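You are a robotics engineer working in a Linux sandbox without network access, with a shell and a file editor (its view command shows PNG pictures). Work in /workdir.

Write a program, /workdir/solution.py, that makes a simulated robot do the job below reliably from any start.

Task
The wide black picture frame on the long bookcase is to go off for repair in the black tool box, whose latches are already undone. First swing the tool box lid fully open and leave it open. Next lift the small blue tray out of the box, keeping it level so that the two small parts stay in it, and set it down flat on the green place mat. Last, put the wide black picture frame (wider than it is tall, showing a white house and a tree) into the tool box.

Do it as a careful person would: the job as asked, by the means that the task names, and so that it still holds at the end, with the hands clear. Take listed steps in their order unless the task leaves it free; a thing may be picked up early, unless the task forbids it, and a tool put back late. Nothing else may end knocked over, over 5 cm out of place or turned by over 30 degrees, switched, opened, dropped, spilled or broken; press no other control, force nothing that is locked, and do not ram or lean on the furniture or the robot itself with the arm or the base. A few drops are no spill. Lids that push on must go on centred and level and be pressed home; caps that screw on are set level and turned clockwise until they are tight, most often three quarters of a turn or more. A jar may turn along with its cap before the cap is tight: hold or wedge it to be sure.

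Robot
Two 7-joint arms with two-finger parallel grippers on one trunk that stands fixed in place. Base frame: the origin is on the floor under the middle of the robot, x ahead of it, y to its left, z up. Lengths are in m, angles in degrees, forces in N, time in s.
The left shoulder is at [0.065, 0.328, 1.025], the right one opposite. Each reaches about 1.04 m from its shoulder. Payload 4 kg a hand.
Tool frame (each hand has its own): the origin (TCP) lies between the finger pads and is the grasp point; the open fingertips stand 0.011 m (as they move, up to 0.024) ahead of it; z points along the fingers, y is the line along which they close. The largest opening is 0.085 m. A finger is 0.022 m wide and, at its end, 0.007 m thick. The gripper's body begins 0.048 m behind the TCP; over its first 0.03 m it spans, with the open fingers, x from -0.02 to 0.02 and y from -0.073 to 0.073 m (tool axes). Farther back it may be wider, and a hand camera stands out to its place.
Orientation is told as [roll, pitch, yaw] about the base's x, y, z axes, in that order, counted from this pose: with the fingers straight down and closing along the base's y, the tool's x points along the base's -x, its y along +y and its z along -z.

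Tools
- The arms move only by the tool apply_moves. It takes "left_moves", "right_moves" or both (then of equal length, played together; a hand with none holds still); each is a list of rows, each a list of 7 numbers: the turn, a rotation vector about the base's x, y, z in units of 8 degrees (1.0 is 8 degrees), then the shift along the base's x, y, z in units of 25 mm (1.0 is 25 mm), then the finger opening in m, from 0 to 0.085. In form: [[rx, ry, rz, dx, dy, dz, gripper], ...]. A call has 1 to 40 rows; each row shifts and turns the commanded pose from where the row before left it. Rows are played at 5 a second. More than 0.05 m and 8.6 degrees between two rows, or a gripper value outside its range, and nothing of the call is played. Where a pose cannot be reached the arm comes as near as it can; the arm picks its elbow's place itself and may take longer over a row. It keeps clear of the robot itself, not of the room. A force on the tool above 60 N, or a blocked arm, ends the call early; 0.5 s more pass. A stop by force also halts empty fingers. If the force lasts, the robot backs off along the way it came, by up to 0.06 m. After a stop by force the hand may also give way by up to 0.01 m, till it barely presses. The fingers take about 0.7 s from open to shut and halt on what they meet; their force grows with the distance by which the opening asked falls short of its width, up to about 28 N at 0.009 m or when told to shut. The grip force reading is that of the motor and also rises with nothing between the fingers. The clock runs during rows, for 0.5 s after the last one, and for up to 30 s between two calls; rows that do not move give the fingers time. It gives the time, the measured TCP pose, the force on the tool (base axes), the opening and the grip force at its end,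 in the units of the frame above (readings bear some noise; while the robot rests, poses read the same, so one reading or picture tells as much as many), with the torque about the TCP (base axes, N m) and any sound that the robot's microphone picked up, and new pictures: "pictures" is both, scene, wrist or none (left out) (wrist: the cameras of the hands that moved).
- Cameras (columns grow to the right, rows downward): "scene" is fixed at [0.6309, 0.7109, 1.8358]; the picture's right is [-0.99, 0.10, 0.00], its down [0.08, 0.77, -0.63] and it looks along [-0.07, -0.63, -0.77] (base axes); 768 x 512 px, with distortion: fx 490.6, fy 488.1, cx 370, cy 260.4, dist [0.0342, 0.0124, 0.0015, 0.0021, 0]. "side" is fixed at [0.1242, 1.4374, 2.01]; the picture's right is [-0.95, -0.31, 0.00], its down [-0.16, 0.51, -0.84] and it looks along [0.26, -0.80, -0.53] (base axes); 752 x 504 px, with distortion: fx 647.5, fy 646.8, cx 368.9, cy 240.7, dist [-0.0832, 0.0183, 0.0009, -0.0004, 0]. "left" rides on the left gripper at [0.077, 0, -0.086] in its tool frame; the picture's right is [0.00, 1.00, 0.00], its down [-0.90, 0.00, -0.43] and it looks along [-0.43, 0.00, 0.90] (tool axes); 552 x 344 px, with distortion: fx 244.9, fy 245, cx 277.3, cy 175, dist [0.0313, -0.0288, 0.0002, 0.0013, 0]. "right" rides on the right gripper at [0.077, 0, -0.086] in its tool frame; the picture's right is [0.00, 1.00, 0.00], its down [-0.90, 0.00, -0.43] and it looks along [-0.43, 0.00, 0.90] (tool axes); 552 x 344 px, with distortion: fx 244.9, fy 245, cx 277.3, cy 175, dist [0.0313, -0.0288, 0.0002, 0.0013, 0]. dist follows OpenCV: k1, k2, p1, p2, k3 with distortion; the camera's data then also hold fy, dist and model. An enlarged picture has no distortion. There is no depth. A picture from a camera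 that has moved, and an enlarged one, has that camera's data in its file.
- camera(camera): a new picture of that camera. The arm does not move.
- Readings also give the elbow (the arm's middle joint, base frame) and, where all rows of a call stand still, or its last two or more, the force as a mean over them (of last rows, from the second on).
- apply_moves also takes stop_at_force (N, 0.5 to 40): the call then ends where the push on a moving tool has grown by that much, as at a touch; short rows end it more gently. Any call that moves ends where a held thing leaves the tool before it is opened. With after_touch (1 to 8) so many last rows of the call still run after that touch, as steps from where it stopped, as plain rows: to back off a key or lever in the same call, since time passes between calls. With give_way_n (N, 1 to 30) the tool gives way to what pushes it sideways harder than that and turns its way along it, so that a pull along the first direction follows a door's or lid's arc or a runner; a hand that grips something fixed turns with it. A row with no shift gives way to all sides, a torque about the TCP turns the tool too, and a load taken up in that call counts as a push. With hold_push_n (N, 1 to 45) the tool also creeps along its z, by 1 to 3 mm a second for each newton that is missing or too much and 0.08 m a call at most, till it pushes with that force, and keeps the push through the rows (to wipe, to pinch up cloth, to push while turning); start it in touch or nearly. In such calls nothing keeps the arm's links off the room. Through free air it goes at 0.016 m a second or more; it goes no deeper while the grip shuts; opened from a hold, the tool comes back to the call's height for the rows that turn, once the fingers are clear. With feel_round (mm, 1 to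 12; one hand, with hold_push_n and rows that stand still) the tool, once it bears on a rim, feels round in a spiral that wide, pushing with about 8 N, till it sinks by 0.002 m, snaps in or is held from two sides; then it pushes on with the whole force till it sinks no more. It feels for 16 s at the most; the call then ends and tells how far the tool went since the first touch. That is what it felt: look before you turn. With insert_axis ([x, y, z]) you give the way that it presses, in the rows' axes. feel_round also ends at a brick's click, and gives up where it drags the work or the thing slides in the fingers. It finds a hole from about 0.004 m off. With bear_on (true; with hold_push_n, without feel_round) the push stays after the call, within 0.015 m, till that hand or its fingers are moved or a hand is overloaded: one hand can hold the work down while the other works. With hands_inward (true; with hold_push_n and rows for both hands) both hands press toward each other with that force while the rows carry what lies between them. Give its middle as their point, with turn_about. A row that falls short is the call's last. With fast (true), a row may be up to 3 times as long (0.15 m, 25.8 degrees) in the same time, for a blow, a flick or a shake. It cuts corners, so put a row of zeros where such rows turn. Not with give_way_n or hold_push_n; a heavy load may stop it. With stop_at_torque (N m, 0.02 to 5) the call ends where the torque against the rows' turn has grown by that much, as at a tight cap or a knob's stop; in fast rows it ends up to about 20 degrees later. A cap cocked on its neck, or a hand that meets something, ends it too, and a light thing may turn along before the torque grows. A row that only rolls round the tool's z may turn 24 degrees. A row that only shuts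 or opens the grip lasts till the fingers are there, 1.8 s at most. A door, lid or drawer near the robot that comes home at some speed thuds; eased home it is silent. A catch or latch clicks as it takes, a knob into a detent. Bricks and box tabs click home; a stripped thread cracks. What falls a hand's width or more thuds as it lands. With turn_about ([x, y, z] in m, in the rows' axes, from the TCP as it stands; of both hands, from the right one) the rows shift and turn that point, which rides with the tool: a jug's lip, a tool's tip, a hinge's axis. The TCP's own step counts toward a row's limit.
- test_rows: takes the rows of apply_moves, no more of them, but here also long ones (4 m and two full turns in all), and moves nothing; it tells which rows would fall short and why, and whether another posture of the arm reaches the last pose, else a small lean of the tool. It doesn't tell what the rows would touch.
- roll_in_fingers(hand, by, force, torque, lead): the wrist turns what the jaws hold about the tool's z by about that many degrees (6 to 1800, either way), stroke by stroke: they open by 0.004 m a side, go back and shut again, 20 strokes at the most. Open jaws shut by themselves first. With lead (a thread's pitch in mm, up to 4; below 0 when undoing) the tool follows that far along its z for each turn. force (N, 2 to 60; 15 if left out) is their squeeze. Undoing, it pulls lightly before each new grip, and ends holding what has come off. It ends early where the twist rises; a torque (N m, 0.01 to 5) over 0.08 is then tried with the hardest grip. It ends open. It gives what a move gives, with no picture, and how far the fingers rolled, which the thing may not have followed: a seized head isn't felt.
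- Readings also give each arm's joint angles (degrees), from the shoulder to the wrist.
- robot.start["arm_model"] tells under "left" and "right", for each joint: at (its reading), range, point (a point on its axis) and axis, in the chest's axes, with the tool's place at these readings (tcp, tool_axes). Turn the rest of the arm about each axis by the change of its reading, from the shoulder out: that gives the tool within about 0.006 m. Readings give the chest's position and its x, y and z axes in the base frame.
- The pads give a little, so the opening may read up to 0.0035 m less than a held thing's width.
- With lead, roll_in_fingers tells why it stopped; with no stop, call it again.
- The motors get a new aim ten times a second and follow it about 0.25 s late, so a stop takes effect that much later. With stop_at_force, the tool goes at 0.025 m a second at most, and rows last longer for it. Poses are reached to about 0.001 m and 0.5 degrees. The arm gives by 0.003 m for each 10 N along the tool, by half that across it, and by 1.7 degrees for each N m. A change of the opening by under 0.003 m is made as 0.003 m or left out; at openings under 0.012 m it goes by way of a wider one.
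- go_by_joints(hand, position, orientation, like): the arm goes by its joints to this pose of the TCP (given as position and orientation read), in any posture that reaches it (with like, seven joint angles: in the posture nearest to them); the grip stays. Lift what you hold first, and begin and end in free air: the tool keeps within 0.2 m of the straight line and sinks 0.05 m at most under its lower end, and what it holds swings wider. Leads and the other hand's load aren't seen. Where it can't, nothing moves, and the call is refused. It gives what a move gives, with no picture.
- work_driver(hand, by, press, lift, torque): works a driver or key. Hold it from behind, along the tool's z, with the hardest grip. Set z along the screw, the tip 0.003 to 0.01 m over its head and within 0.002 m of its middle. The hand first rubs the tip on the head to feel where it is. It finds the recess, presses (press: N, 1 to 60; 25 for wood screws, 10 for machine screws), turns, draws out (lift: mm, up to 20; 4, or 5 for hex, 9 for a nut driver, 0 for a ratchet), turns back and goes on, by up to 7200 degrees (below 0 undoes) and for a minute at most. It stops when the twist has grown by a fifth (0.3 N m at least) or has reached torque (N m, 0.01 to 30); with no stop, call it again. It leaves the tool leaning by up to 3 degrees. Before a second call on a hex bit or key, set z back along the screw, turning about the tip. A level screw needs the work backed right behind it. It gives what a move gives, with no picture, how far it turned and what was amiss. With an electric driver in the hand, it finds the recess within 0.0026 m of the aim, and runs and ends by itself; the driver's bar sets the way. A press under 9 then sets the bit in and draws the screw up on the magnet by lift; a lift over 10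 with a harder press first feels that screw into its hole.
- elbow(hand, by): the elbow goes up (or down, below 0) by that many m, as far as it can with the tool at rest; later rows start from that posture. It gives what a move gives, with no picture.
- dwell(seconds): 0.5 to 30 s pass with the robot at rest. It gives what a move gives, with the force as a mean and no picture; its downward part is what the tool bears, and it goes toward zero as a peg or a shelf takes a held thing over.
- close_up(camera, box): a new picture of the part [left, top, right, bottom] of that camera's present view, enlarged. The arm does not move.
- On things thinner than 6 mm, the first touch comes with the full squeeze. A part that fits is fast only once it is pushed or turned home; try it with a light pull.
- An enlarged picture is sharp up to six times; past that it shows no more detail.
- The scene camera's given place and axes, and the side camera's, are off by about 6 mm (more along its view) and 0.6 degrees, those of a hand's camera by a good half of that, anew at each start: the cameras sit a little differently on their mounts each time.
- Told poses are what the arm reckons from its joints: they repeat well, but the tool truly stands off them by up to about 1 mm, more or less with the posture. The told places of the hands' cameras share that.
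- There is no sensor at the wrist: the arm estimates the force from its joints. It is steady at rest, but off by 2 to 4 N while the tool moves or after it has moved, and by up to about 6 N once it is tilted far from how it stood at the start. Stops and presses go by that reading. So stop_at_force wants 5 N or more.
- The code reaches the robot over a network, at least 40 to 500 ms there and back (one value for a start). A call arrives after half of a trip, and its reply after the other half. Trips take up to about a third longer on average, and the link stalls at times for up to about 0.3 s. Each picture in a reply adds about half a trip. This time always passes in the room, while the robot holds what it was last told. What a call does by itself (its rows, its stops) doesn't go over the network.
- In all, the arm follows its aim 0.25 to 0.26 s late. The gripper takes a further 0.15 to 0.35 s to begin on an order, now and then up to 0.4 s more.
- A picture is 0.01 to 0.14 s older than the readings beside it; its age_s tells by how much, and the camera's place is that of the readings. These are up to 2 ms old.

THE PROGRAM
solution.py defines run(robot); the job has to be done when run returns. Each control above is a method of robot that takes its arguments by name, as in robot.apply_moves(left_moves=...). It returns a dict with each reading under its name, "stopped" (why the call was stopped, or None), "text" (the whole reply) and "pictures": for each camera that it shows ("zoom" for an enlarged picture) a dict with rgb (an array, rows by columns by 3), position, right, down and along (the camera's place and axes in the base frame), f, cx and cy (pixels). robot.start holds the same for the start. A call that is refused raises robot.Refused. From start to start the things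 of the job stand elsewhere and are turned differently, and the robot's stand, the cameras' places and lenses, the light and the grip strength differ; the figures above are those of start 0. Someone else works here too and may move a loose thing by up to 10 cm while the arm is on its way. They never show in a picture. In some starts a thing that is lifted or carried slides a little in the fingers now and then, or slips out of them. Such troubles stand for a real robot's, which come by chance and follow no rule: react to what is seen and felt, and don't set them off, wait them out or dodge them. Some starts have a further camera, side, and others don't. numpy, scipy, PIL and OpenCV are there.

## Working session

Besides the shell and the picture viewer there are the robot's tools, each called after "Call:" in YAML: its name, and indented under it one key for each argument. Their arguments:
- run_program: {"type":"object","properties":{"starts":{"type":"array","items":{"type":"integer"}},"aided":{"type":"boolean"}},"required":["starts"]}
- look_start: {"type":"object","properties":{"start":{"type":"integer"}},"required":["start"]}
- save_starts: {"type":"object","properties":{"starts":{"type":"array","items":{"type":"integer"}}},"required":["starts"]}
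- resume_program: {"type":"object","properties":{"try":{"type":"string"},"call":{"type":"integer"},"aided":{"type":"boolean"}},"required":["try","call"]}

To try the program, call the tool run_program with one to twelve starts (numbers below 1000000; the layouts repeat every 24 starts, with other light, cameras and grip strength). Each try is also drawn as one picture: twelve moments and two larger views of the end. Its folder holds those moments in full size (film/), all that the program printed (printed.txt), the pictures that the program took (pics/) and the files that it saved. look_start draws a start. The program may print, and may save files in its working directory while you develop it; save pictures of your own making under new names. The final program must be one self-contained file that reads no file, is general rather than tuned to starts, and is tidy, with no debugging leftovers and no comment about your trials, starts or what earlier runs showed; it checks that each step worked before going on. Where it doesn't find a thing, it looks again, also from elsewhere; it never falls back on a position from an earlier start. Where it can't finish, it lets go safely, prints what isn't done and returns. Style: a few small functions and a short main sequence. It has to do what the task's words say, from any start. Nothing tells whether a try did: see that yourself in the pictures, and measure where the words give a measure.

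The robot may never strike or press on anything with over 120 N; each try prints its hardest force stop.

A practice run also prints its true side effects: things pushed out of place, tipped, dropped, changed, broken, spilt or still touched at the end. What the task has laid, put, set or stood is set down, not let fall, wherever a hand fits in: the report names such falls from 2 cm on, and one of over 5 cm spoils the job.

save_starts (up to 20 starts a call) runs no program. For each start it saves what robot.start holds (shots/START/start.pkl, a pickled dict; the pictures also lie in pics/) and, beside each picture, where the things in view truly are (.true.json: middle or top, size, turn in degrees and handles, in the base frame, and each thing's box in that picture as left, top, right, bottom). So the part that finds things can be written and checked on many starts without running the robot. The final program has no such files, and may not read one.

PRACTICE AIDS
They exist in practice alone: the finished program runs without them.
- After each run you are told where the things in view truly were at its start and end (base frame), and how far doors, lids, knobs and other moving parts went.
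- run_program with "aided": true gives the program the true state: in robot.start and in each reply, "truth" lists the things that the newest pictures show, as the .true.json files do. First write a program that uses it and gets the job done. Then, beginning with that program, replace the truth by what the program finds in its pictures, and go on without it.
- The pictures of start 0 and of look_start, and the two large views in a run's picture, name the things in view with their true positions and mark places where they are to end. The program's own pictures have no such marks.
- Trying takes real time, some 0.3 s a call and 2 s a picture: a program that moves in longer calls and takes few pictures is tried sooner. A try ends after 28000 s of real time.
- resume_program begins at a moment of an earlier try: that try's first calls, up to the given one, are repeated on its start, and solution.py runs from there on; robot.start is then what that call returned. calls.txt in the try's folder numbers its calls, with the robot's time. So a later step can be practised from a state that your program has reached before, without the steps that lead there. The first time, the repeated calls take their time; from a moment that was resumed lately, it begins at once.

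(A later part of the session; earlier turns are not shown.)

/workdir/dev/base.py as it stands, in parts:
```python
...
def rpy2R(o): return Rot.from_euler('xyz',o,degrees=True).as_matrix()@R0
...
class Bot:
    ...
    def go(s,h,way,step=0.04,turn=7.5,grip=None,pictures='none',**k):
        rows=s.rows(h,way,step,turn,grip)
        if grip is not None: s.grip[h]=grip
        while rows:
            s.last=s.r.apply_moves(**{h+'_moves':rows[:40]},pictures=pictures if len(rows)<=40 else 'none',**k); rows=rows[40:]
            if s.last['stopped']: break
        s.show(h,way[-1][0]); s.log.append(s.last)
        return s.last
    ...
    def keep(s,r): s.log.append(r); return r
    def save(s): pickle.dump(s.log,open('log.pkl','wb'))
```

```bash
cd /workdir/runs/004_start0; ls . pics film; grep -v truth printed.txt | cut -c1-400 | head -60; grep -o "^{'stopped.\{0,900\}" printed.txt | cut -c1-900; cat calls.txt | cut -c1-200
```

```text
.:
calls.txt
film
film.png
log.pkl
pics
printed.txt
solution.py

film:
00_0s.png
01_0s.png
02_2s.png
03_2s.png
04_4s.png
05_4s.png
06_10s.png
07_10s.png
08_12s.png
09_12s.png
10_13s.png
11_13s.png

pics:
000_left.json
000_left.png
000_right.json
000_right.png
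000_scene.json
000_scene.png
000_side.json
000_side.png
001_left.json
001_left.png
001_scene.json
001_scene.png
002_zoom.json
002_zoom.png
003_left.json
003_left.png
003_scene.json
003_scene.png
004_zoom.json
004_zoom.png
005_zoom.json
005_zoom.png
006_left.json
006_left.png
006_scene.json
006_scene.png
007_zoom.json
007_zoom.png
008_right.json
008_right.png
008_scene.json
008_scene.png
009_zoom.json
009_zoom.png
[{'name': 'tool box lid', 'centre': [0.677, 0.01, 1.095], 'handles': [[0.568, 0.01, 1.06]], 'moves': 'turns', 'axis': [0.0, 1.0, 0.0], 'pivot': [0.786, 0.01, 1.053], 'now': -0.0, 'shut_open': [0.0, 100.0]}, {'name': 'cork place mat', 'centre': [0.68, 0.34, 0.931], 'size': [0.2, 0.24, 0.003], 'yaw': -90.0, 'tilt': 0, 'foot_top_z': [0.93, 0.933]}, {'name': 'picture frame', 'centre': [0.627, -0.374, 
left t 2.4 tgt [0.4  0.05 1.15] [0.3999, 0.0496, 1.1497] [-0.1, -44.7, -0.1] F [0.2, 1.6, 0.2] T [-0.01, 0.24, -0.25] op 0.0852 q [108.6, -1.4, 41.9, 105.0, 47.0, 63.8, 96.5] stop None
time: 2.4
left_position: [0.3999, 0.0496, 1.1497]
left_orientation: [-0.1, -44.7, -0.1]
left_contact_force: [0.2, 1.6, 0.2]
left_wrist_torque: [-0.01, 0.24, -0.25]
left_opening: 0.0852
left_gripper_force: 0.0
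left_joint angles: [108.6, -1.4, 41.9, 105.0, 47.0, 63.8, 96.5]
left_elbow: [0.069, 0.3339, 1.446]
right_position: [0.3734, -0.3352, 1.1299]
right_orientation: [-0.2, -0.1, 0.2]
right_contact_force: [-0.6, -0.5, 0.6]
right_wrist_torque: [0.08, -0.12, 0.04]
right_opening: 0.0852
right_gripper_force: 0.0
right_joint angles: [-70.5, 25.0, -101.8, 89.8, 24.8, 95.1, 150.0]
right_elbow: [0.1048, -0.4969, 1.409]
left joints allow a turn about the tool's z of: [80.0, -270.0]
chest position: [-0.0001, -0.0001, 1.0248]
chest axes: [[1.0, 0.0, 0.0], [0.0, 1.0, 0.0], [0.0, 0.0, 1.0]]
left t 4.5 tgt [0.44 0.01 1.03] [0.4403, 0.011, 1.031] [0.7, -75.2, -0.2] F [2.7, 2.2, 2.2] T [-0.05, 0.53, -0.41] op 0.0852 q [109.5, 34.7, 46.9, 128.0, 93.3, 45.6, 23.6] stop None
3.01 times; it has an f, cx and cy of its own {'position': array([0.338 , 0.0091, 0.9786]), 'right': array([-0.0057,  1.    ,  0.0036]), 'down': array([-0.1846, -0.0045,  0.9828]), 'along': array([0.9828, 0.005 , 0.1847]), 'f': 737.9, 'cx': 280.2, 'cy': 225.6, 'age_s': 0.091, 'rgb': (347, 552, 3)}
left t 10.4 tgt [0.56 0.33 1.08] [0.4229, 0.1358, 1.0705] [2.0, -68.3, -10.4] F [3.5, 1.7, 0.9] T [0.11, 0.48, -0.5] op 0.0852 q [-16.7, 10.6, -85.7, 144.9, 106.4, 64.3, 39.7] stop None
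right t 12.2 tgt [ 0.5  -0.35  1.25] [0.5001, -0.3496, 1.2501] [0.0, -14.8, 0.3] F [0.5, 0.2, 1.4] T [-0.27, 0.0, -0.02] op 0.0852 q [-48.8, 26.4, -88.7, 59.0, 36.3, 103.3, 157.3] stop None
{'stopped': None, 'text': 'right hand would fall short: row 4, 5, 6, 7, 8, 9, 10 (row 4: joint 6, 7 at its end (1 is at the shoulder); short by 0.041 m and 2.0 degrees; no clear posture reaches the last pose from here)', 'right hand would fall short': 'row 4, 5, 6, 7, 8, 9, 10 (row 4: joint 6, 7 at its end (1 is at the shoulder); short by 0.041 m and 2.0 degrees; no clear posture reaches the last pose from here)', 'truth': [{'name': 'tool box lid', 'centre': [0.677, 0.01, 1.095], 'handles': [[0.568, 0.01, 1.06]], 'moves': 'turns', 'axis': [0.0, 1.0, 0.0], 'pivot': [0.786, 0.01, 1.053], 'now': -0.0, 'shut_open': [0.0, 100.0]}, {'name': 'cork place mat', 'centre': [0.68, 0.34, 0.931], 'size': [0.2, 0.24, 0.003], 'yaw': -90.0, 'tilt': 0, 'foot_top_z': [0.93, 0.933]}, {'name': 'picture frame', 'centre': [0.627, -0.374, 1.002], 'size': [0.172, 0.063, 0.144], 'yaw': 37.0, 'tilt': 0, 'foot_top_
1 2.4 s apply_moves
2 2.5 s close_up
3 4.5 s apply_moves
4 4.6 s close_up
5 4.7 s close_up
6 10.4 s apply_moves
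7 10.6 s close_up
8 12.2 s apply_moves
9 12.4 s close_up
10 12.5 s test_rows
```

```bash
cd /workdir; cat > dev/mont.py <<'E'
import sys,cv2,numpy as np
# usage: mont.py out cols width files...
out,cols,w=sys.argv[1],int(sys.argv[2]),int(sys.argv[3]); fs=sys.argv[4:]
ims=[]
import os
G=float(os.environ.get('G',1))
for f in fs:
    im=cv2.imread(f); im=cv2.resize(im,(w,int(im.shape[0]*w/im.shape[1])),interpolation=cv2.INTER_AREA if w<im.shape[1] else cv2.INTER_CUBIC)
    if G!=1: im=(255*(im/255.)**G).astype(np.uint8)
    cv2.putText(im,'/'.join(f.split('/')[-3::2]),(5,15),0,0.45,(0,255,255),1); ims.append(im)
H=max(i.shape[0] for i in ims)
ims=[cv2.copyMakeBorder(i,0,H-i.shape[0],0,0,cv2.BORDER_CONSTANT) for i in ims]
while len(ims)%cols: ims.append(np.zeros_like(ims[0]))
cv2.imwrite(out,np.vstack([np.hstack(ims[i:i+cols]) for i in range(0,len(ims),cols)]))
E
P=runs/004_start0/pics; G=0.6 python3 dev/mont.py tmp/a.png 2 700 $P/001_left.png $P/003_left.png $P/004_zoom.png $P/005_zoom.png $P/008_right.png $P/009_zoom.png
```

```text
(no output)
```

View /workdir/tmp/a.png

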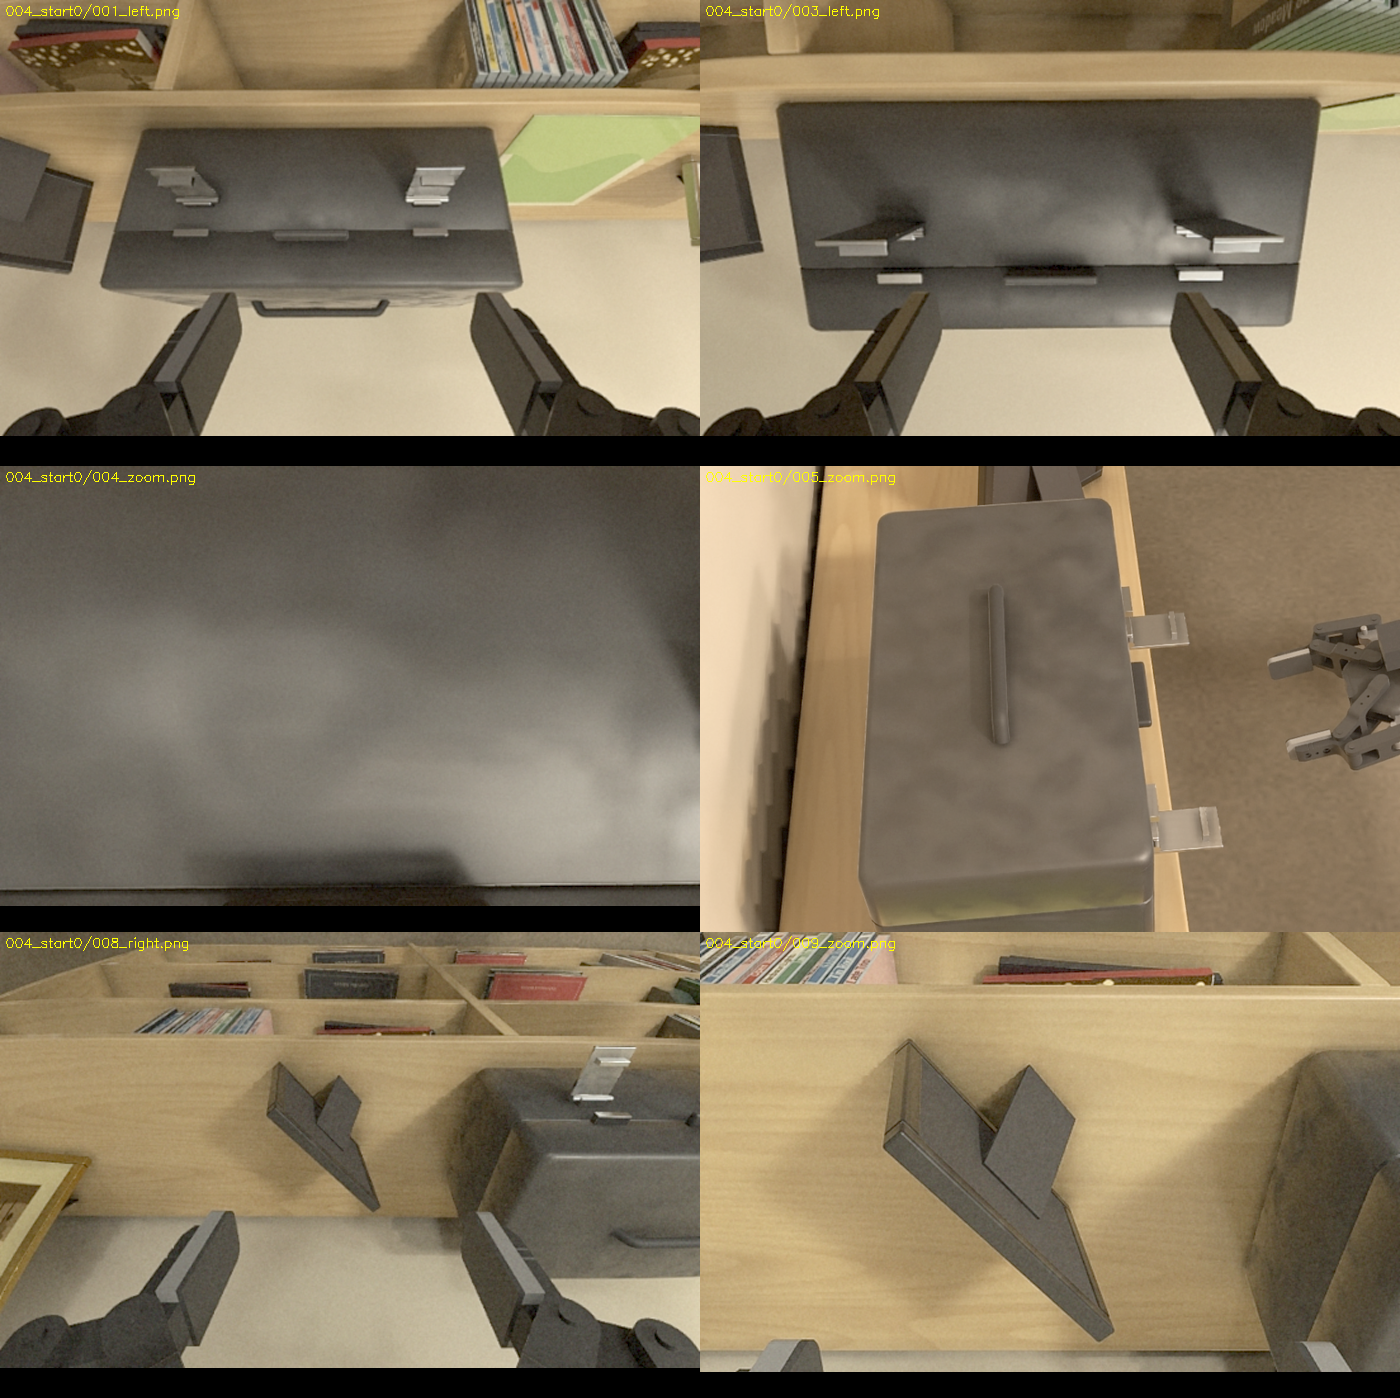

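```bash
cd /workdir; cat > dev/cam.py <<'E'
import numpy as np, cv2, json
def load(path):
    c=json.load(open(path.replace('.png','.json'))); c={k:(np.array(v) if isinstance(v,list) else v) for k,v in c.items()}
    c['rgb']=cv2.imread(path)[...,::-1].copy(); return c
def KD(c): return np.array([[c['f'],0,c['cx']],[0,c.get('fy',c['f']),c['cy']],[0,0,1.]]),np.array(c.get('dist',np.zeros(5)),float)
def AX(c): return np.array([c['right'],c['down'],c['along']])
def proj(c,P):
    K,D=KD(c); q=(np.atleast_2d(P)-c['position'])@AX(c).T
    return cv2.projectPoints(q,np.zeros(3),np.zeros(3),K,D)[0][:,0]
def ray(c,uv):
    K,D=KD(c); n=cv2.undistortPoints(np.array(uv,float).reshape(-1,1,2),K,D)[:,0]
    d=np.c_[n,np.ones(len(n))]@AX(c); return d/np.linalg.norm(d,axis=1)[:,None]
def tri(obs):
    A=np.zeros((3,3));b=np.zeros(3)
    for c,uv in obs:
        d=ray(c,uv)[0]; M=np.eye(3)-np.outer(d,d); A+=M; b+=M@c['position']
    X=np.linalg.solve(A,b); return X.round(4),[round(float(np.linalg.norm(proj(c,X)[0]-uv)),1) for c,uv in obs]
def onplane(c,uv,ax,val):
    d=ray(c,uv); t=(val-c['position'][ax])/d[:,ax]; return (c['position']+d*t[:,None]).round(4)
E
python3 - <<'E'
import sys; sys.path.insert(0,'dev')
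from cam import *
P='runs/004_start0/pics/'
a=load(P+'001_left.png');b=load(P+'003_left.png');z=load(P+'005_zoom.png');r=load(P+'008_right.png');rz=load(P+'009_zoom.png')
print(z['rgb'].shape,rz['rgb'].shape)
s=552/700
A=lambda u,v:(a,np.array([u,v])*s-.1); B=lambda u,v:(b,np.array([u-700,v])*s-.1)
print('lip front top r',tri([A(274,240),B(1005,284)]),tri([A(348,240),B(1097,283)]))
print('lid seam',tri([A(118,231),B(800,268)]),tri([A(508,229),B(1299,263)]))
print('lid top',tri([A(101,289),B(810,330)]),tri([A(522,287),B(1291,324)]))
print('bottom',tri([A(143,128),B(778,102)]),tri([A(492,127),B(1319,98)]))
print('latch',tri([A(146,169),B(815,242)]),tri([A(465,167),B(1284,238)]))
print('keeper',tri([A(173,236),B(877,283)]),tri([A(208,236),B(922,282)]))
sz=z['rgb'].shape[1]/700
Z=lambda u,v:np.array([u-700,v-466])*sz
print('lip zoom',onplane(z,[Z(1133,662),Z(1144,662),Z(1152,724),Z(1140,725)],2,1.063))
print('lid top zoom',onplane(z,[Z(880,515),Z(1108,499),Z(1148,855),Z(860,878)],2,1.108))
print('shelf front/back',onplane(r,np.array([[100,1037-932],[600,1037-932],[100,1216-932],[400,1217-932]])*s,2,0.93))
E
```

```text
(512, 768, 3) (347, 552, 3)
lip front top r (array([ 0.5711, -0.0263,  1.0728]), [0.0, 0.1]) (array([0.571 , 0.0455, 1.0725]), [0.8, 1.0])
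lid seam (array([ 0.5786, -0.187 ,  1.0605]), [3.0, 3.9]) (array([0.5757, 0.2035, 1.0585]), [2.5, 3.5])
lid top (array([ 0.5833, -0.1916,  1.1169]), [2.6, 3.0]) (array([0.5815, 0.2096, 1.1139]), [2.4, 2.9])
bottom (array([ 0.5871, -0.1941,  0.9332]), [0.9, 1.4]) (array([0.5852, 0.2096, 0.9327]), [1.4, 2.6])
latch (array([ 0.5198, -0.1286,  1.0246]), [1.7, 2.5]) (array([0.5174, 0.1452, 1.0235]), [1.8, 2.9])
keeper (array([ 0.568 , -0.123 ,  1.0695]), [1.4, 1.8]) (array([ 0.5687, -0.0895,  1.0695]), [0.7, 0.9])
lip zoom [[ 0.5716 -0.0195  1.063 ]
 [ 0.5624 -0.0186  1.063 ]
 [ 0.5628  0.0503  1.063 ]
 [ 0.5725  0.0504  1.063 ]]
lid top zoom [[ 0.7796 -0.1769  1.108 ]
 [ 0.5785 -0.1778  1.108 ]
 [ 0.582   0.2083  1.108 ]
 [ 0.7809  0.2068  1.108 ]]
shelf front/back [[ 0.5445 -0.6582  0.93  ]
 [ 0.5428 -0.047   0.93  ]
 [ 0.8905 -0.8365  0.93  ]
 [ 0.8923 -0.254   0.93  ]]
```

```bash
cd /workdir; cat dev/base.py > solution.py; cat >> solution.py <<'E'
def lid(r):
    return [(t['now'],t['centre'],t['pivot']) for t in r['truth'] if t['name']=='tool box lid']
def run(robot):
    b=Bot(robot)
    piv=np.array([0.786,0.01,1.053])
    R=rpy2R([0,-80,0]); off=R@np.array([-0.011,0,0.024])
    def corner(a,r=0.214,h=0.0):
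        a=np.radians(a); return piv+np.array([-r*np.cos(a)+h*np.sin(a),0,r*np.sin(a)+h*np.cos(a)])
    b.go('right',[([0.50,-0.30,1.2],rpy2R([0,-40,50]))])
    b.go('left',[([0.42,0.01,1.08],rpy2R([0,-60,0])),(corner(0,0.26,-0.015)-off,R)],grip=0.0)
    b.go('left',[(corner(0,0.214,-0.015)-off,R)],step=0.01,pictures='both')
    b.keep(robot.camera(camera='right'))
    b.keep(robot.close_up(camera='scene',box=[330,210,410,290]))
    for a in [0,2,5,10,20,30,40,50,60,70,75,80,85,90,95,98]:
        r=b.go('left',[(corner(a,0.214,0.003)-off,R)],step=0.01,pictures='scene')
        print('   ',a,lid(r),[l for l in r['text'].split('\n') if 'sound' in l or 'heard' in l], list(r) if a==80 else '')
    b.go('left',[([0.55,0.05,1.28],rpy2R([0,-45,0])),([0.55,0.02,1.24],rpy2R([0,-15,0]))],grip=0.085,pictures='both')
    print([t for t in b.last['truth'] if t['name']!='disc case'])
    b.keep(robot.close_up(camera='left',box=[138,60,414,232]))
    b.keep(robot.close_up(camera='scene',box=[200,120,420,360]))
    b.save()
E
```

```text
(no output)
```

Call:
run_program:
  starts: [0]
  aided: true

```text
start 0: the program ran to its end; ended at 30 s after 24 calls; force stops 0; side effects: none; picture: runs/005_start0/film.png
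truly, at the start (base frame, m): tool box lid middle [0.677, 0.01, 1.095], turned to -0.0 degrees (shut 0.0, open 100.0); cork place mat middle [0.68, 0.34, 0.931], turned -90.0 degrees; picture frame middle [0.627, -0.374, 1.002], turned 37.0 degrees; tool box left latch middle [0.547, 0.122, 1.02], turned to 90.0 degrees (shut 0.0, open 90.0); tool box right latch middle [0.547, -0.102, 1.02], turned to 90.0 degrees (shut 0.0, open 90.0); picture frame middle [0.675, 0.549, 0.99], turned -104.0 degrees; disc case middle [0.627, 0.327, 0.812], turned -90.0 degrees; disc case middle [0.63, 0.351, 0.812], turned -90.0 degrees; disc case middle [0.628, 0.291, 0.812], turned -90.0 degrees; disc case middle [0.635, 0.339, 0.812], turned -90.0 degrees; disc case middle [0.633, 0.303, 0.812], turned -90.0 degrees; disc case middle [0.635, 0.315, 0.812], turned -90.0 degrees; disc case middle [0.632, 0.267, 0.812], turned -90.0 degrees; disc case middle [0.636, 0.279, 0.812], turned -90.0 degrees; disc case middle [0.629, 0.255, 0.812], turned -90.0 degrees; disc case middle [0.631, 0.243, 0.812], turned -90.0 degrees
truly, at the end (base frame, m): tool box lid middle [0.846, 0.01, 1.153], turned to 100.0 degrees (shut 0.0, open 100.0); label dish middle [0.68, 0.01, 0.944], turned -90.0 degrees; cork place mat middle [0.68, 0.34, 0.931], turned -90.0 degrees; picture frame middle [0.627, -0.374, 1.002], turned 37.0 degrees; gig box top [0.68, 0.01, 0.934], turned -90.0 degrees; tool box left latch middle [0.547, 0.122, 1.02], turned to 90.0 degrees (shut 0.0, open 90.0); tool box right latch middle [0.547, -0.102, 1.02], turned to 90.0 degrees (shut 0.0, open 90.0); tool box middle [0.678, 0.01, 0.994], turned -90.0 degrees; fader cap middle [0.68, 0.03, 0.944], turned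 -90.0 degrees; fader cap middle [0.68, -0.01, 0.944], turned -90.0 degrees
truly, parts that move: tool box lid turns from 0 (shut) to 100 (open) degrees: -0 at the start, -0 to 100 on the way, 100 at the end; tool box left latch turns from 0 (shut) to 90 (open) degrees: 90 at the start, 90 to 90 on the way, 90 at the end; tool box right latch turns from 0 (shut) to 90 (open) degrees: 90 at the start, 90 to 90 on the way, 90 at the end
2.4, 38.8, 75.3, 69.7, 22.7, 86.3] stop None
    90 [(100.0, [0.846, 0.01, 1.153], [0.786, 0.01, 1.053])] [] 
left t 25.5 tgt [0.7821 0.01   1.2593] [0.7821, 0.0096, 1.2597] [-1.0, -80.1, 1.0] F [3.5, 3.3, 1.8] T [-0.11, 0.46, -0.58] op 0.0 q [58.0, 34.2, 37.5, 72.5, 68.3, 21.5, 87.4] stop None
    95 [(100.0, [0.846, 0.01, 1.153], [0.786, 0.01, 1.053])] [] 
left t 26.6 tgt [0.7932 0.01   1.2578] [0.793, 0.0104, 1.2579] [-1.0, -80.1, 1.1] F [2.3, 1.8, 2.6] T [-0.07, 0.59, -0.5] op 0.0 q [56.1, 35.2, 36.3, 70.6, 67.1, 21.4, 88.7] stop None
    98 [(100.0, [0.846, 0.01, 1.153], [0.786, 0.01, 1.053])] [] 
left t 29.9 tgt [0.55 0.02 1.24] [0.5497, 0.0207, 1.2396] [0.0, -14.8, -0.4] F [1.2, 1.3, 0.3] T [-0.09, 0.21, -0.13] op 0.0852 q [38.1, 37.5, 7.2, 17.4, 3.8, 112.7, 149.4] stop None
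[{'name': 'tool box lid', 'centre': [0.846, 0.01, 1.153], 'handles': [[0.83, 0.01, 1.267]], 'moves': 'turns', 'axis': [0.0, 1.0, 0.0], 'pivot': [0.786, 0.01, 1.053], 'now': 100.0, 'shut_open': [0.0, 100.0]}, {'name': 'label dish', 'centre': [0.68, 0.01, 0.944], 'size': [0.13, 0.1, 0.02], 'yaw': -90.0, 'tilt': 0, 'foot_top_z': [0.934, 0.954]}, {'name': 'cork place mat', 'centre': [0.68, 0.34, 0.931], 'size': [0.2, 0.24, 0.003], 'yaw': -90.0, 'tilt': 0, 'foot_top_z': [0.93, 0.933]}, {'name': 'picture frame', 'centre': [0.627, -0.374, 1.002], 'size': [0.172, 0.063, 0.144], 'yaw': 37.0, 'tilt': 0, 'foot_top_z': [0.93, 1.074]}, {'name': 'gig box', 'top': [0.68, 0.01, 0.934], 'size': [0.374, 0.182], 'yaw': -90.0}, {'name': 'tool box left latch', 'centre': [0.547, 0.122, 1.02], 'handles': [[0.52, 0.122, 1.019]], 'moves': 'turns', 'axis': [0.0, -1.0, 0.0], 'pivot': [0.569, 0.122, 1.025], 'now': 90.0, 'shut_open': [0.0, 90.0]}, {'name': 'tool box right latch', 'centre': [0.547, -0.102, 1.02], 'handles': [[0.52, -0.102, 1.019]], 'moves': 'turns', 'axis': [0.0, -1.0, 0.0], 'pivot': [0.569, -0.102, 1.025], 'now': 90.0, 'shut_open': [0.0, 90.0]}, {'name': 'tool box', 'centre': [0.678, 0.01, 0.994], 'size': [0.4, 0.224, 0.128], 'yaw': -90.0, 'tilt': 0, 'foot_top_z': [0.93, 1.057]}, {'name': 'fader cap', 'centre': [0.68, 0.03, 0.944], 'size': [0.012, 0.02, 0.012], 'yaw': -90.0, 'tilt': 0, 'foot_top_z': [0.938, 0.95]}, {'name': 'fader cap', 'centre': [0.68, -0.01, 0.944], 'size': [0.012, 0.02, 0.012], 'yaw': -90.0, 'tilt': 0, 'foot_top_z': [0.938, 0.95]}, {'name': 'tape box', 'centre': [0.672, -0.311, 0.79], 'size': [0.186, 0.186, 0.016], 'yaw': -88.0, 'tilt': 0, 'foot_top_z': [0.782, 0.798]}]
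```

```bash
cd /workdir; cut -c1-230 runs/005_start0/printed.txt | head -38; ls runs/005_start0/pics | grep png | tr '\n' ' '; P=runs/005_start0/pics; G=0.7 python3 dev/mont.py tmp/a.png 2 700 $P/004_right.png $P/005_zoom.png $P/022_left.png $P/023_zoom.png
```

```text
right t 2.4 tgt [ 0.5 -0.3  1.2] [0.4997, -0.2995, 1.2003] [0.2, -39.8, 50.1] F [0.1, -0.8, -0.1] T [-0.17, -0.22, -0.02] op 0.0852 q [-57.2, 61.8, -136.0, 87.2, 57.8, 91.3, 175.5] stop None
left t 5.9 tgt [0.5005 0.01   1.0313] [0.5002, 0.0104, 1.0315] [0.0, -80.3, 0.1] F [2.0, 0.8, 1.8] T [0.18, 0.54, -0.29] op 0.0 q [96.6, 38.9, 41.5, 125.9, 107.1, 49.1, 12.7] stop None
left t 7.4 tgt [0.5465 0.01   1.0313] [0.5466, 0.0095, 1.031] [0.5, -79.8, -0.3] F [1.8, -0.7, -0.3] T [0.18, 0.13, -0.13] op 0.0 q [89.9, 40.2, 42.1, 121.9, 113.0, 45.3, 11.5] stop None
left t 8.8 tgt [0.5465 0.01   1.0493] [0.5467, 0.0102, 1.0486] [0.4, -79.7, -0.8] F [4.0, 1.4, 1.1] T [0.0, 0.52, -0.34] op 0.0 q [90.4, 37.2, 42.9, 121.9, 112.9, 44.7, 14.7] stop None
    0 [(0.4, [0.678, 0.01, 1.096], [0.786, 0.01, 1.053])] [] 
left t 9.7 tgt [0.5467 0.01   1.0568] [0.5469, 0.0105, 1.0575] [-0.2, -80.1, 0.4] F [3.0, 1.1, -2.6] T [0.03, 0.16, -0.44] op 0.0 q [91.0, 36.5, 43.4, 121.2, 111.2, 44.7, 16.8] stop None
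    2 [(2.7, [0.68, 0.01, 1.1], [0.786, 0.01, 1.053])] [] 
left t 10.8 tgt [0.5475 0.01   1.068 ] [0.5472, 0.0099, 1.0682] [-0.2, -80.1, 0.4] F [1.8, 3.3, -2.1] T [-0.07, 0.17, -0.43] op 0.0 q [92.1, 35.3, 44.9, 120.5, 110.0, 43.8, 19.2] stop None
    5 [(5.4, [0.682, 0.01, 1.105], [0.786, 0.01, 1.053])] [] 
left t 11.8 tgt [0.5502 0.01   1.0864] [0.5501, 0.0091, 1.0866] [0.4, -80.0, -0.7] F [1.7, 1.4, -1.7] T [0.08, 0.52, -0.19] op 0.0 q [92.4, 32.6, 45.7, 119.6, 109.4, 42.9, 23.2] stop None
    10 [(10.2, [0.686, 0.01, 1.113], [0.786, 0.01, 1.053])] [] 
left t 13.2 tgt [0.5604 0.01   1.1223] [0.5609, 0.0098, 1.1219] [0.0, -79.9, 0.0] F [2.7, 1.6, -0.7] T [-0.04, 0.42, -0.65] op 0.0 q [92.6, 28.6, 47.3, 116.2, 105.5, 41.2, 32.4] stop None
    20 [(20.1, [0.698, 0.01, 1.13], [0.786, 0.01, 1.053])] [] 
left t 14.6 tgt [0.5766 0.01   1.1559] [0.5762, 0.0105, 1.1563] [0.1, -80.0, 0.0] F [3.0, 2.0, -2.6] T [0.01, 0.13, -0.59] op 0.0 q [92.4, 25.8, 49.5, 112.1, 101.8, 38.6, 40.9] stop None
    30 [(30.1, [0.713, 0.01, 1.144], [0.786, 0.01, 1.053])] [] 
left t 16.1 tgt [0.5984 0.01   1.1862] [0.5988, 0.0102, 1.1866] [0.2, -80.0, -0.1] F [1.9, 1.3, -1.2] T [0.01, 0.25, -0.41] op 0.0 q [89.9, 24.3, 50.0, 107.1, 98.3, 35.8, 48.7] stop None
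    40 [(40.2, [0.73, 0.01, 1.155], [0.786, 0.01, 1.053])] [] 
left t 17.5 tgt [0.6252 0.01   1.2122] [0.6248, 0.0097, 1.2118] [-0.1, -80.0, 0.1] F [2.5, 1.7, -0.5] T [0.05, 0.21, -0.45] op 0.0 q [87.1, 24.5, 51.1, 101.6, 93.7, 31.9, 56.0] stop None
    50 [(50.0, [0.748, 0.01, 1.163], [0.786, 0.01, 1.053])] [] 
left t 18.9 tgt [0.6561 0.01   1.2332] [0.6565, 0.0103, 1.2327] [0.2, -80.1, -0.1] F [1.7, 0.5, 1.7] T [0.13, 0.47, -0.27] op 0.0 q [81.9, 25.5, 50.1, 95.6, 88.8, 28.3, 63.1] stop None
    60 [(60.1, [0.768, 0.01, 1.168], [0.786, 0.01, 1.053])] [] 
left t 20.3 tgt [0.6901 0.01   1.2485] [0.6903, 0.01, 1.2483] [0.2, -80.1, -0.2] F [3.1, 3.0, 1.1] T [0.04, 0.35, -0.7] op 0.0 q [75.6, 27.3, 47.8, 89.2, 82.7, 25.2, 70.7] stop None
    70 [(70.6, [0.789, 0.01, 1.17], [0.786, 0.01, 1.053])] [] 
left t 21.3 tgt [0.708  0.01   1.2538] [0.7072, 0.0097, 1.2539] [0.2, -80.1, -0.1] F [2.2, 1.5, 2.4] T [-0.01, 0.42, -0.32] op 0.0 q [72.3, 28.3, 46.1, 85.9, 79.5, 24.2, 74.4] stop None
    75 [(100.0, [0.852, 0.01, 1.151], [0.789, 0.01, 1.053])] [] 
left t 22.3 tgt [0.7262 0.01   1.2576] [0.7266, 0.0097, 1.2575] [-1.4, -79.7, 1.1] F [2.5, 1.6, 1.0] T [0.01, 0.24, -0.33] op 0.0 q [68.1, 29.3, 43.6, 82.4, 75.6, 22.9, 79.0] stop None
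    80 [(100.0, [0.846, 0.01, 1.153], [0.786, 0.01, 1.053])] [] ['stopped', 'text', 'time', 'left_position', 'left_orientation', 'left_contact_force', 'left_wrist_torque', 'left_opening', 'left_gripper_force', 'left_joint angles',
left t 23.4 tgt [0.7448 0.01   1.2598] [0.7441, 0.009, 1.2593] [-1.6, -80.2, 1.3] F [2.0, 2.4, 2.1] T [-0.01, 0.37, -0.47] op 0.0 q [65.3, 31.0, 42.5, 79.5, 74.0, 21.9, 80.5] stop None
    85 [(100.0, [0.846, 0.01, 1.153], [0.786, 0.01, 1.053])] [] 
left t 24.5 tgt [0.7635 0.01   1.2603] [0.7645, 0.0113, 1.2604] [1.8, -79.8, -1.5] F [2.1, 1.0, 0.8] T [0.12, 0.28, -0.32] op 0.0 q [60.8, 32.4, 38.8, 75.3, 69.7, 22.7, 86.3] stop None
    90 [(100.0, [0.846, 0.01, 1.153], [0.786, 0.01, 1.053])] [] 
left t 25.5 tgt [0.7821 0.01   1.2593] [0.7821, 0.0096, 1.2597] [-1.0, -80.1, 1.0] F [3.5, 3.3, 1.8] T [-0.11, 0.46, -0.58] op 0.0 q [58.0, 34.2, 37.5, 72.5, 68.3, 21.5, 87.4] stop None
    95 [(100.0, [0.846, 0.01, 1.153], [0.786, 0.01, 1.053])] [] 
left t 26.6 tgt [0.7932 0.01   1.2578] [0.793, 0.0104, 1.2579] [-1.0, -80.1, 1.1] F [2.3, 1.8, 2.6] T [-0.07, 0.59, -0.5] op 0.0 q [56.1, 35.2, 36.3, 70.6, 67.1, 21.4, 88.7] stop None
    98 [(100.0, [0.846, 0.01, 1.153], [0.786, 0.01, 1.053])] [] 
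left t 29.9 tgt [0.55 0.02 1.24] [0.5497, 0.0207, 1.2396] [0.0, -14.8, -0.4] F [1.2, 1.3, 0.3] T [-0.09, 0.21, -0.13] op 0.0852 q [38.1, 37.5, 7.2, 17.4, 3.8, 112.7, 149.4] stop None
[{'name': 'tool box lid', 'centre': [0.846, 0.01, 1.153], 'handles': [[0.83, 0.01, 1.267]], 'moves': 'turns', 'axis': [0.0, 1.0, 0.0], 'pivot': [0.786, 0.01, 1.053], 'now': 100.0, 'shut_open': [0.0, 100.0]}, {'name': 'label dish',
000_left.png 000_right.png 000_scene.png 000_side.png 004_left.png 004_scene.png 005_right.png 006_zoom.png 007_scene.png 008_scene.png 009_scene.png 010_scene.png 011_scene.png 012_scene.png 013_scene.png 014_scene.png 015_scene.png 016_scene.png 017_scene.png 018_scene.png 019_scene.png 020_scene.png 021_scene.png 022_scene.png 023_left.png 023_scene.png 024_zoom.png 025_zoom.png [ WARN:0@0.010] global loadsave.cpp:275 findDecoder imread_('runs/005_start0/pics/004_right.png'): can't open/read file: check file path/integrity
Traceback (most recent call last):
  File "/workdir/dev/mont.py", line 8, in <module>
    im=cv2.imread(f); im=cv2.resize(im,(w,int(im.shape[0]*w/im.shape[1])),interpolation=cv2.INTER_AREA if w<im.shape[1] else cv2.INTER_CUBIC)
                                              ^^^^^^^^
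AttributeError: 'NoneType' object has no attribute 'shape'
```

View /workdir/runs/005_start0/film.png

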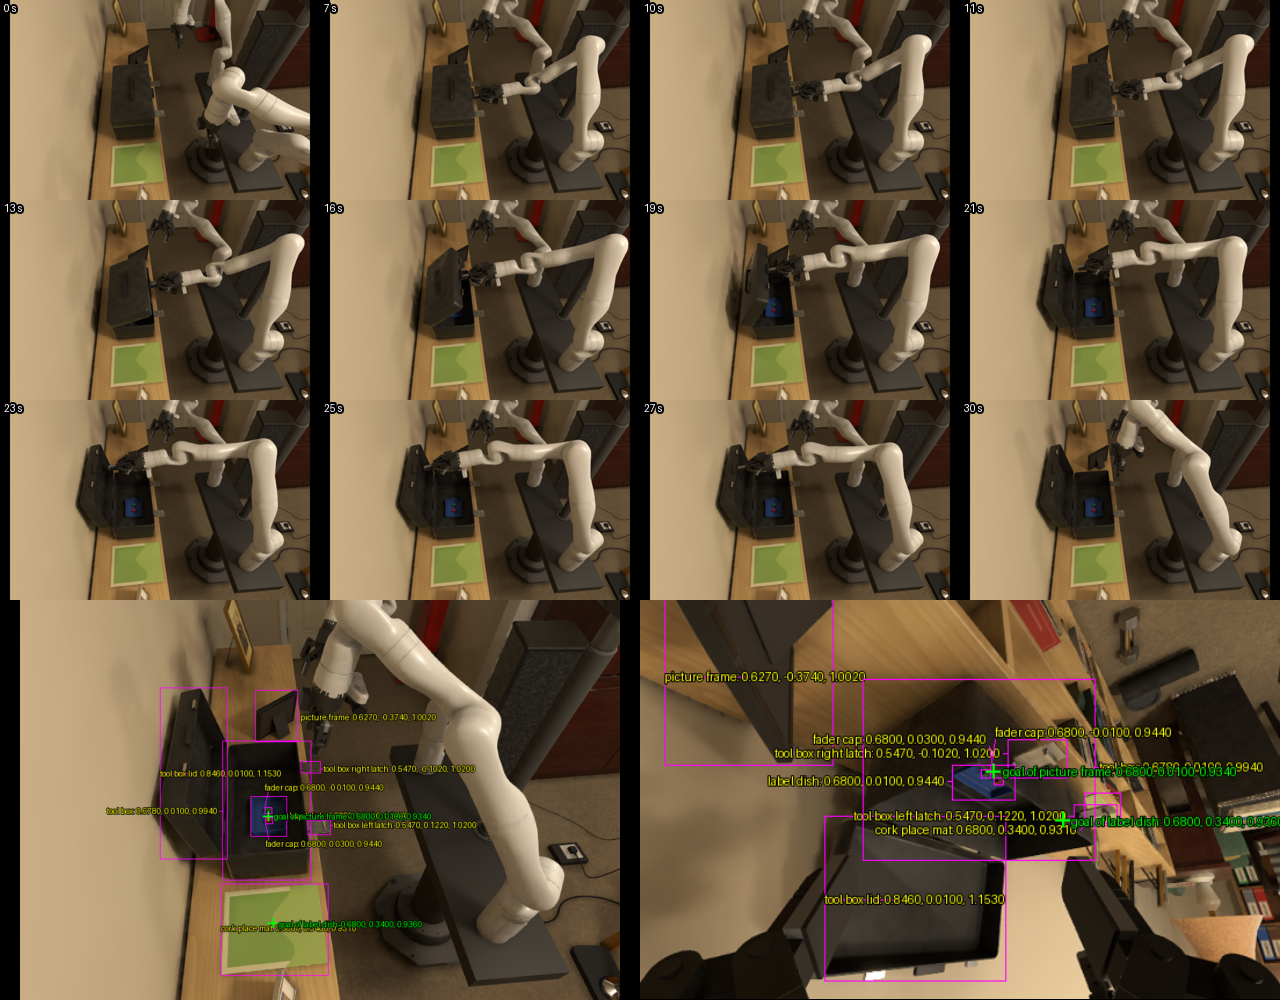

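View /workdir/tmp/a.png

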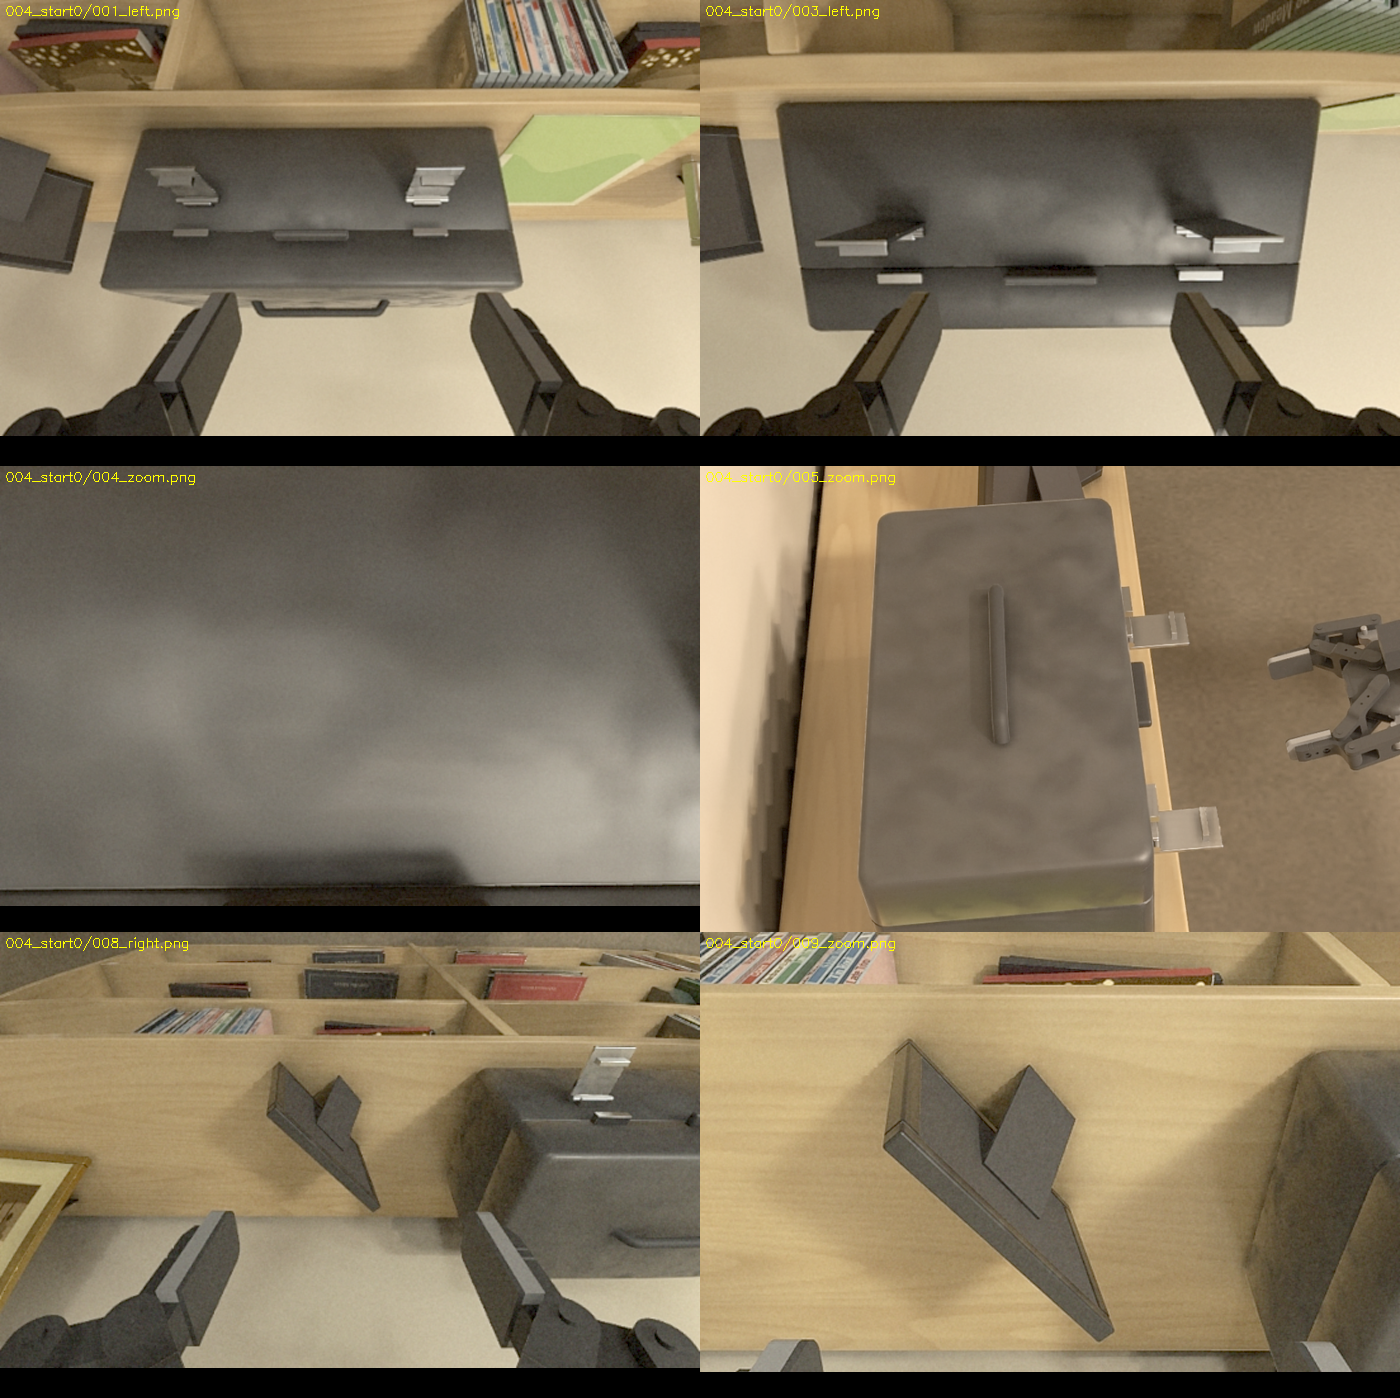

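```bash
cd /workdir; P=runs/005_start0/pics; G=0.7 python3 dev/mont.py tmp/a.png 2 640 $P/023_left.png $P/024_zoom.png $P/006_zoom.png $P/025_zoom.png
cat dev/base.py > solution.py; cat >> solution.py <<'E'
def run(robot):
    b=Bot(robot)
    b.go('left',[([0.40,0.12,1.30],rpy2R([0,0,0]))],grip=0.085)
    # right camera looks along +y at the left hand
    b.go('right',[([0.36,-0.22,1.33],rpy2R([0,-65,90]))],pictures='wrist')
    b.go('left',[([0.40,0.12,1.30],rpy2R([0,0,0]))],grip=0.02)
    b.keep(robot.camera(camera='right'))
    b.keep(robot.close_up(camera='right',box=[150,60,400,290]))
    b.go('left',[([0.40,0.12,1.30],rpy2R([0,0,90]))],grip=0.02)
    b.keep(robot.close_up(camera='right',box=[150,60,400,290]))
    b.go('left',[([0.40,0.12,1.30],rpy2R([0,0,90]))],grip=0.085)
    b.keep(robot.close_up(camera='right',box=[150,60,400,290]))
    b.save()
E
```

```text
(no output)
```

View /workdir/tmp/a.png

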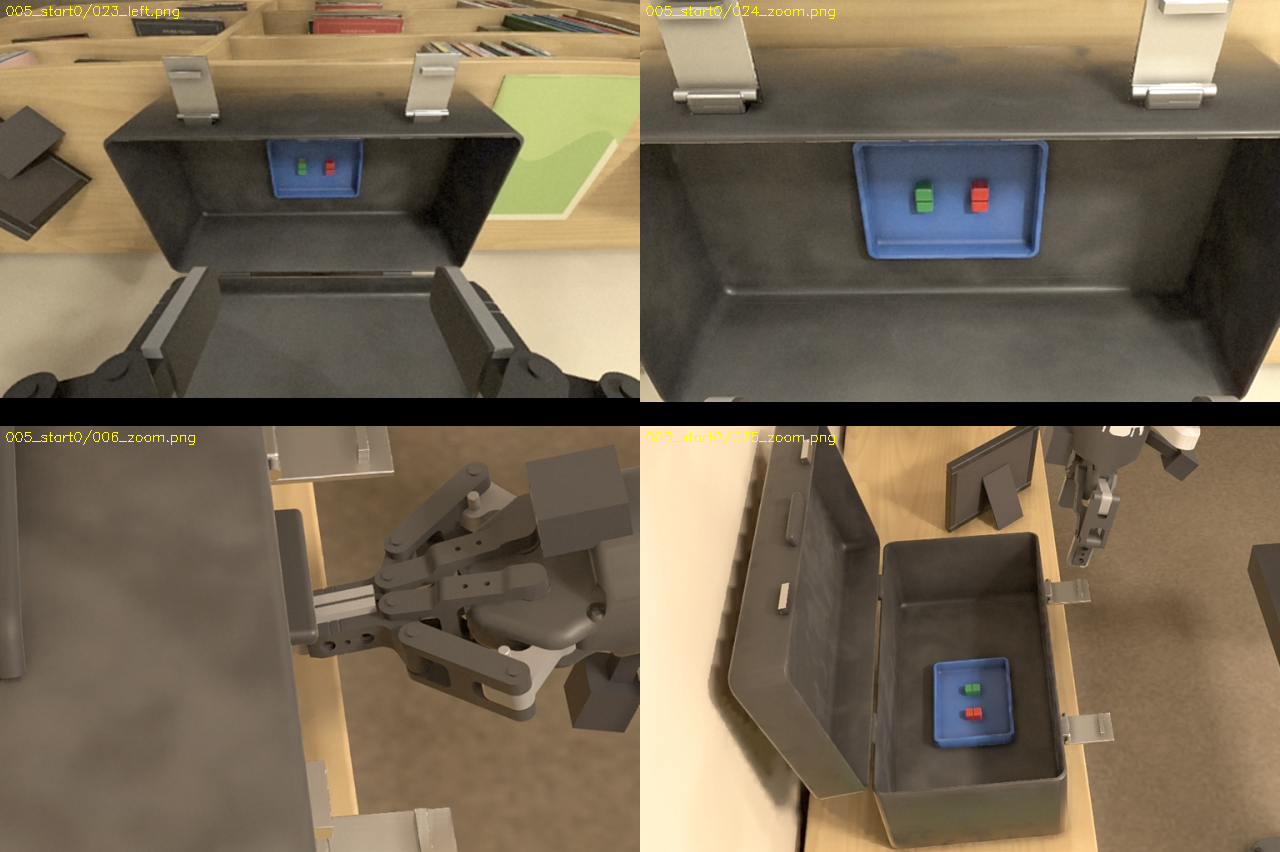

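Call:
run_program:
  starts: [8]
  aided: true

```text
start 8: the program ran to its end; ended at 9 s after 9 calls; force stops 0; side effects: none; picture: runs/006_start8/film.png
truly, at the start (base frame, m): tool box lid middle [0.727, 0.06, 1.095], turned to -0.0 degrees (shut 0.0, open 100.0); cork place mat middle [0.73, 0.39, 0.931], turned -90.0 degrees; picture frame middle [0.746, -0.253, 1.002], turned 138.0 degrees; tool box left latch middle [0.597, 0.172, 1.02], turned to 90.0 degrees (shut 0.0, open 90.0); tool box right latch middle [0.597, -0.052, 1.02], turned to 90.0 degrees (shut 0.0, open 90.0); disc case middle [0.678, 0.341, 0.812], turned -90.0 degrees; disc case middle [0.677, 0.377, 0.812], turned -90.0 degrees; disc case middle [0.679, 0.305, 0.812], turned -90.0 degrees; disc case middle [0.682, 0.317, 0.812], turned -90.0 degrees; disc case middle [0.681, 0.293, 0.812], turned -90.0 degrees; disc case middle [0.683, 0.353, 0.812], turned -90.0 degrees; disc case middle [0.679, 0.269, 0.812], turned -90.0 degrees; disc case middle [0.686, 0.329, 0.812], turned -90.0 degrees; disc case middle [0.685, 0.365, 0.812], turned -90.0 degrees; disc case middle [0.68, 0.401, 0.812], turned -90.0 degrees; disc case middle [0.678, 0.257, 0.812], turned -90.0 degrees
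truly, at the end (base frame, m): tool box lid middle [0.727, 0.06, 1.095], turned to -0.0 degrees (shut 0.0, open 100.0); cork place mat middle [0.73, 0.39, 0.931], turned -90.0 degrees; picture frame middle [0.746, -0.253, 1.002], turned 138.0 degrees; tool box left latch middle [0.597, 0.172, 1.02], turned to 90.0 degrees (shut 0.0, open 90.0); tool box right latch middle [0.597, -0.052, 1.02], turned to 90.0 degrees (shut 0.0, open 90.0)
truly, parts that move: tool box lid turns from 0 (shut) to 100 (open) degrees: -0 at the start, -0 to -0 on the way, -0 at the end; tool box left latch turns from 0 (shut) to 90 (open) degrees: 90 at the start, 90 to 90 on the way, 90 at the end; tool box right latch turns from 0 (shut) to 90 (open) degrees: 90 at the start, 90 to 90 on the way, 90 at the end
left t 1.8 tgt [0.4  0.12 1.3 ] [0.3919, 0.1874, 1.2456] [0.2, 0.0, 0.0] F [1.4, 2.0, -0.7] T [-0.26, 0.33, 0.23] op 0.0851 q [-112.6, -22.6, -95.0, 57.6, -25.5, 117.8, -175.3] stop None
right t 5.3 tgt [ 0.36 -0.22  1.33] [0.3607, -0.2198, 1.3306] [-0.4, -65.0, 90.5] F [-1.3, -2.1, 1.8] T [-0.03, -0.17, -0.08] op 0.0851 q [-68.8, 7.4, -45.5, 81.6, -58.9, 113.0, -82.3] stop None
left t 6.6 tgt [0.4  0.12 1.3 ] [0.3916, 0.186, 1.2463] [0.1, -0.4, -0.1] F [-0.1, -0.6, 1.5] T [0.23, 0.2, 0.08] op 0.0196 q [-111.9, -22.5, -94.5, 57.7, -25.5, 117.5, -175.6] stop None
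left t 7.5 tgt [0.4  0.12 1.3 ] [0.3918, 0.1857, 1.2452] [0.1, -0.5, 0.4] F [-0.1, 1.1, 0.7] T [-0.01, 0.2, 0.09] op 0.0196 q [-111.4, -23.0, -92.9, 58.0, -26.3, 117.6, -175.3] stop None
left t 8.9 tgt [0.4  0.12 1.3 ] [0.3919, 0.1853, 1.2448] [-0.3, -1.0, 1.6] F [0.3, 0.5, 0.2] T [-0.07, 0.04, 0.04] op 0.0851 q [-110.2, -23.6, -90.4, 58.7, -27.4, 117.4, -175.6] stop None
```

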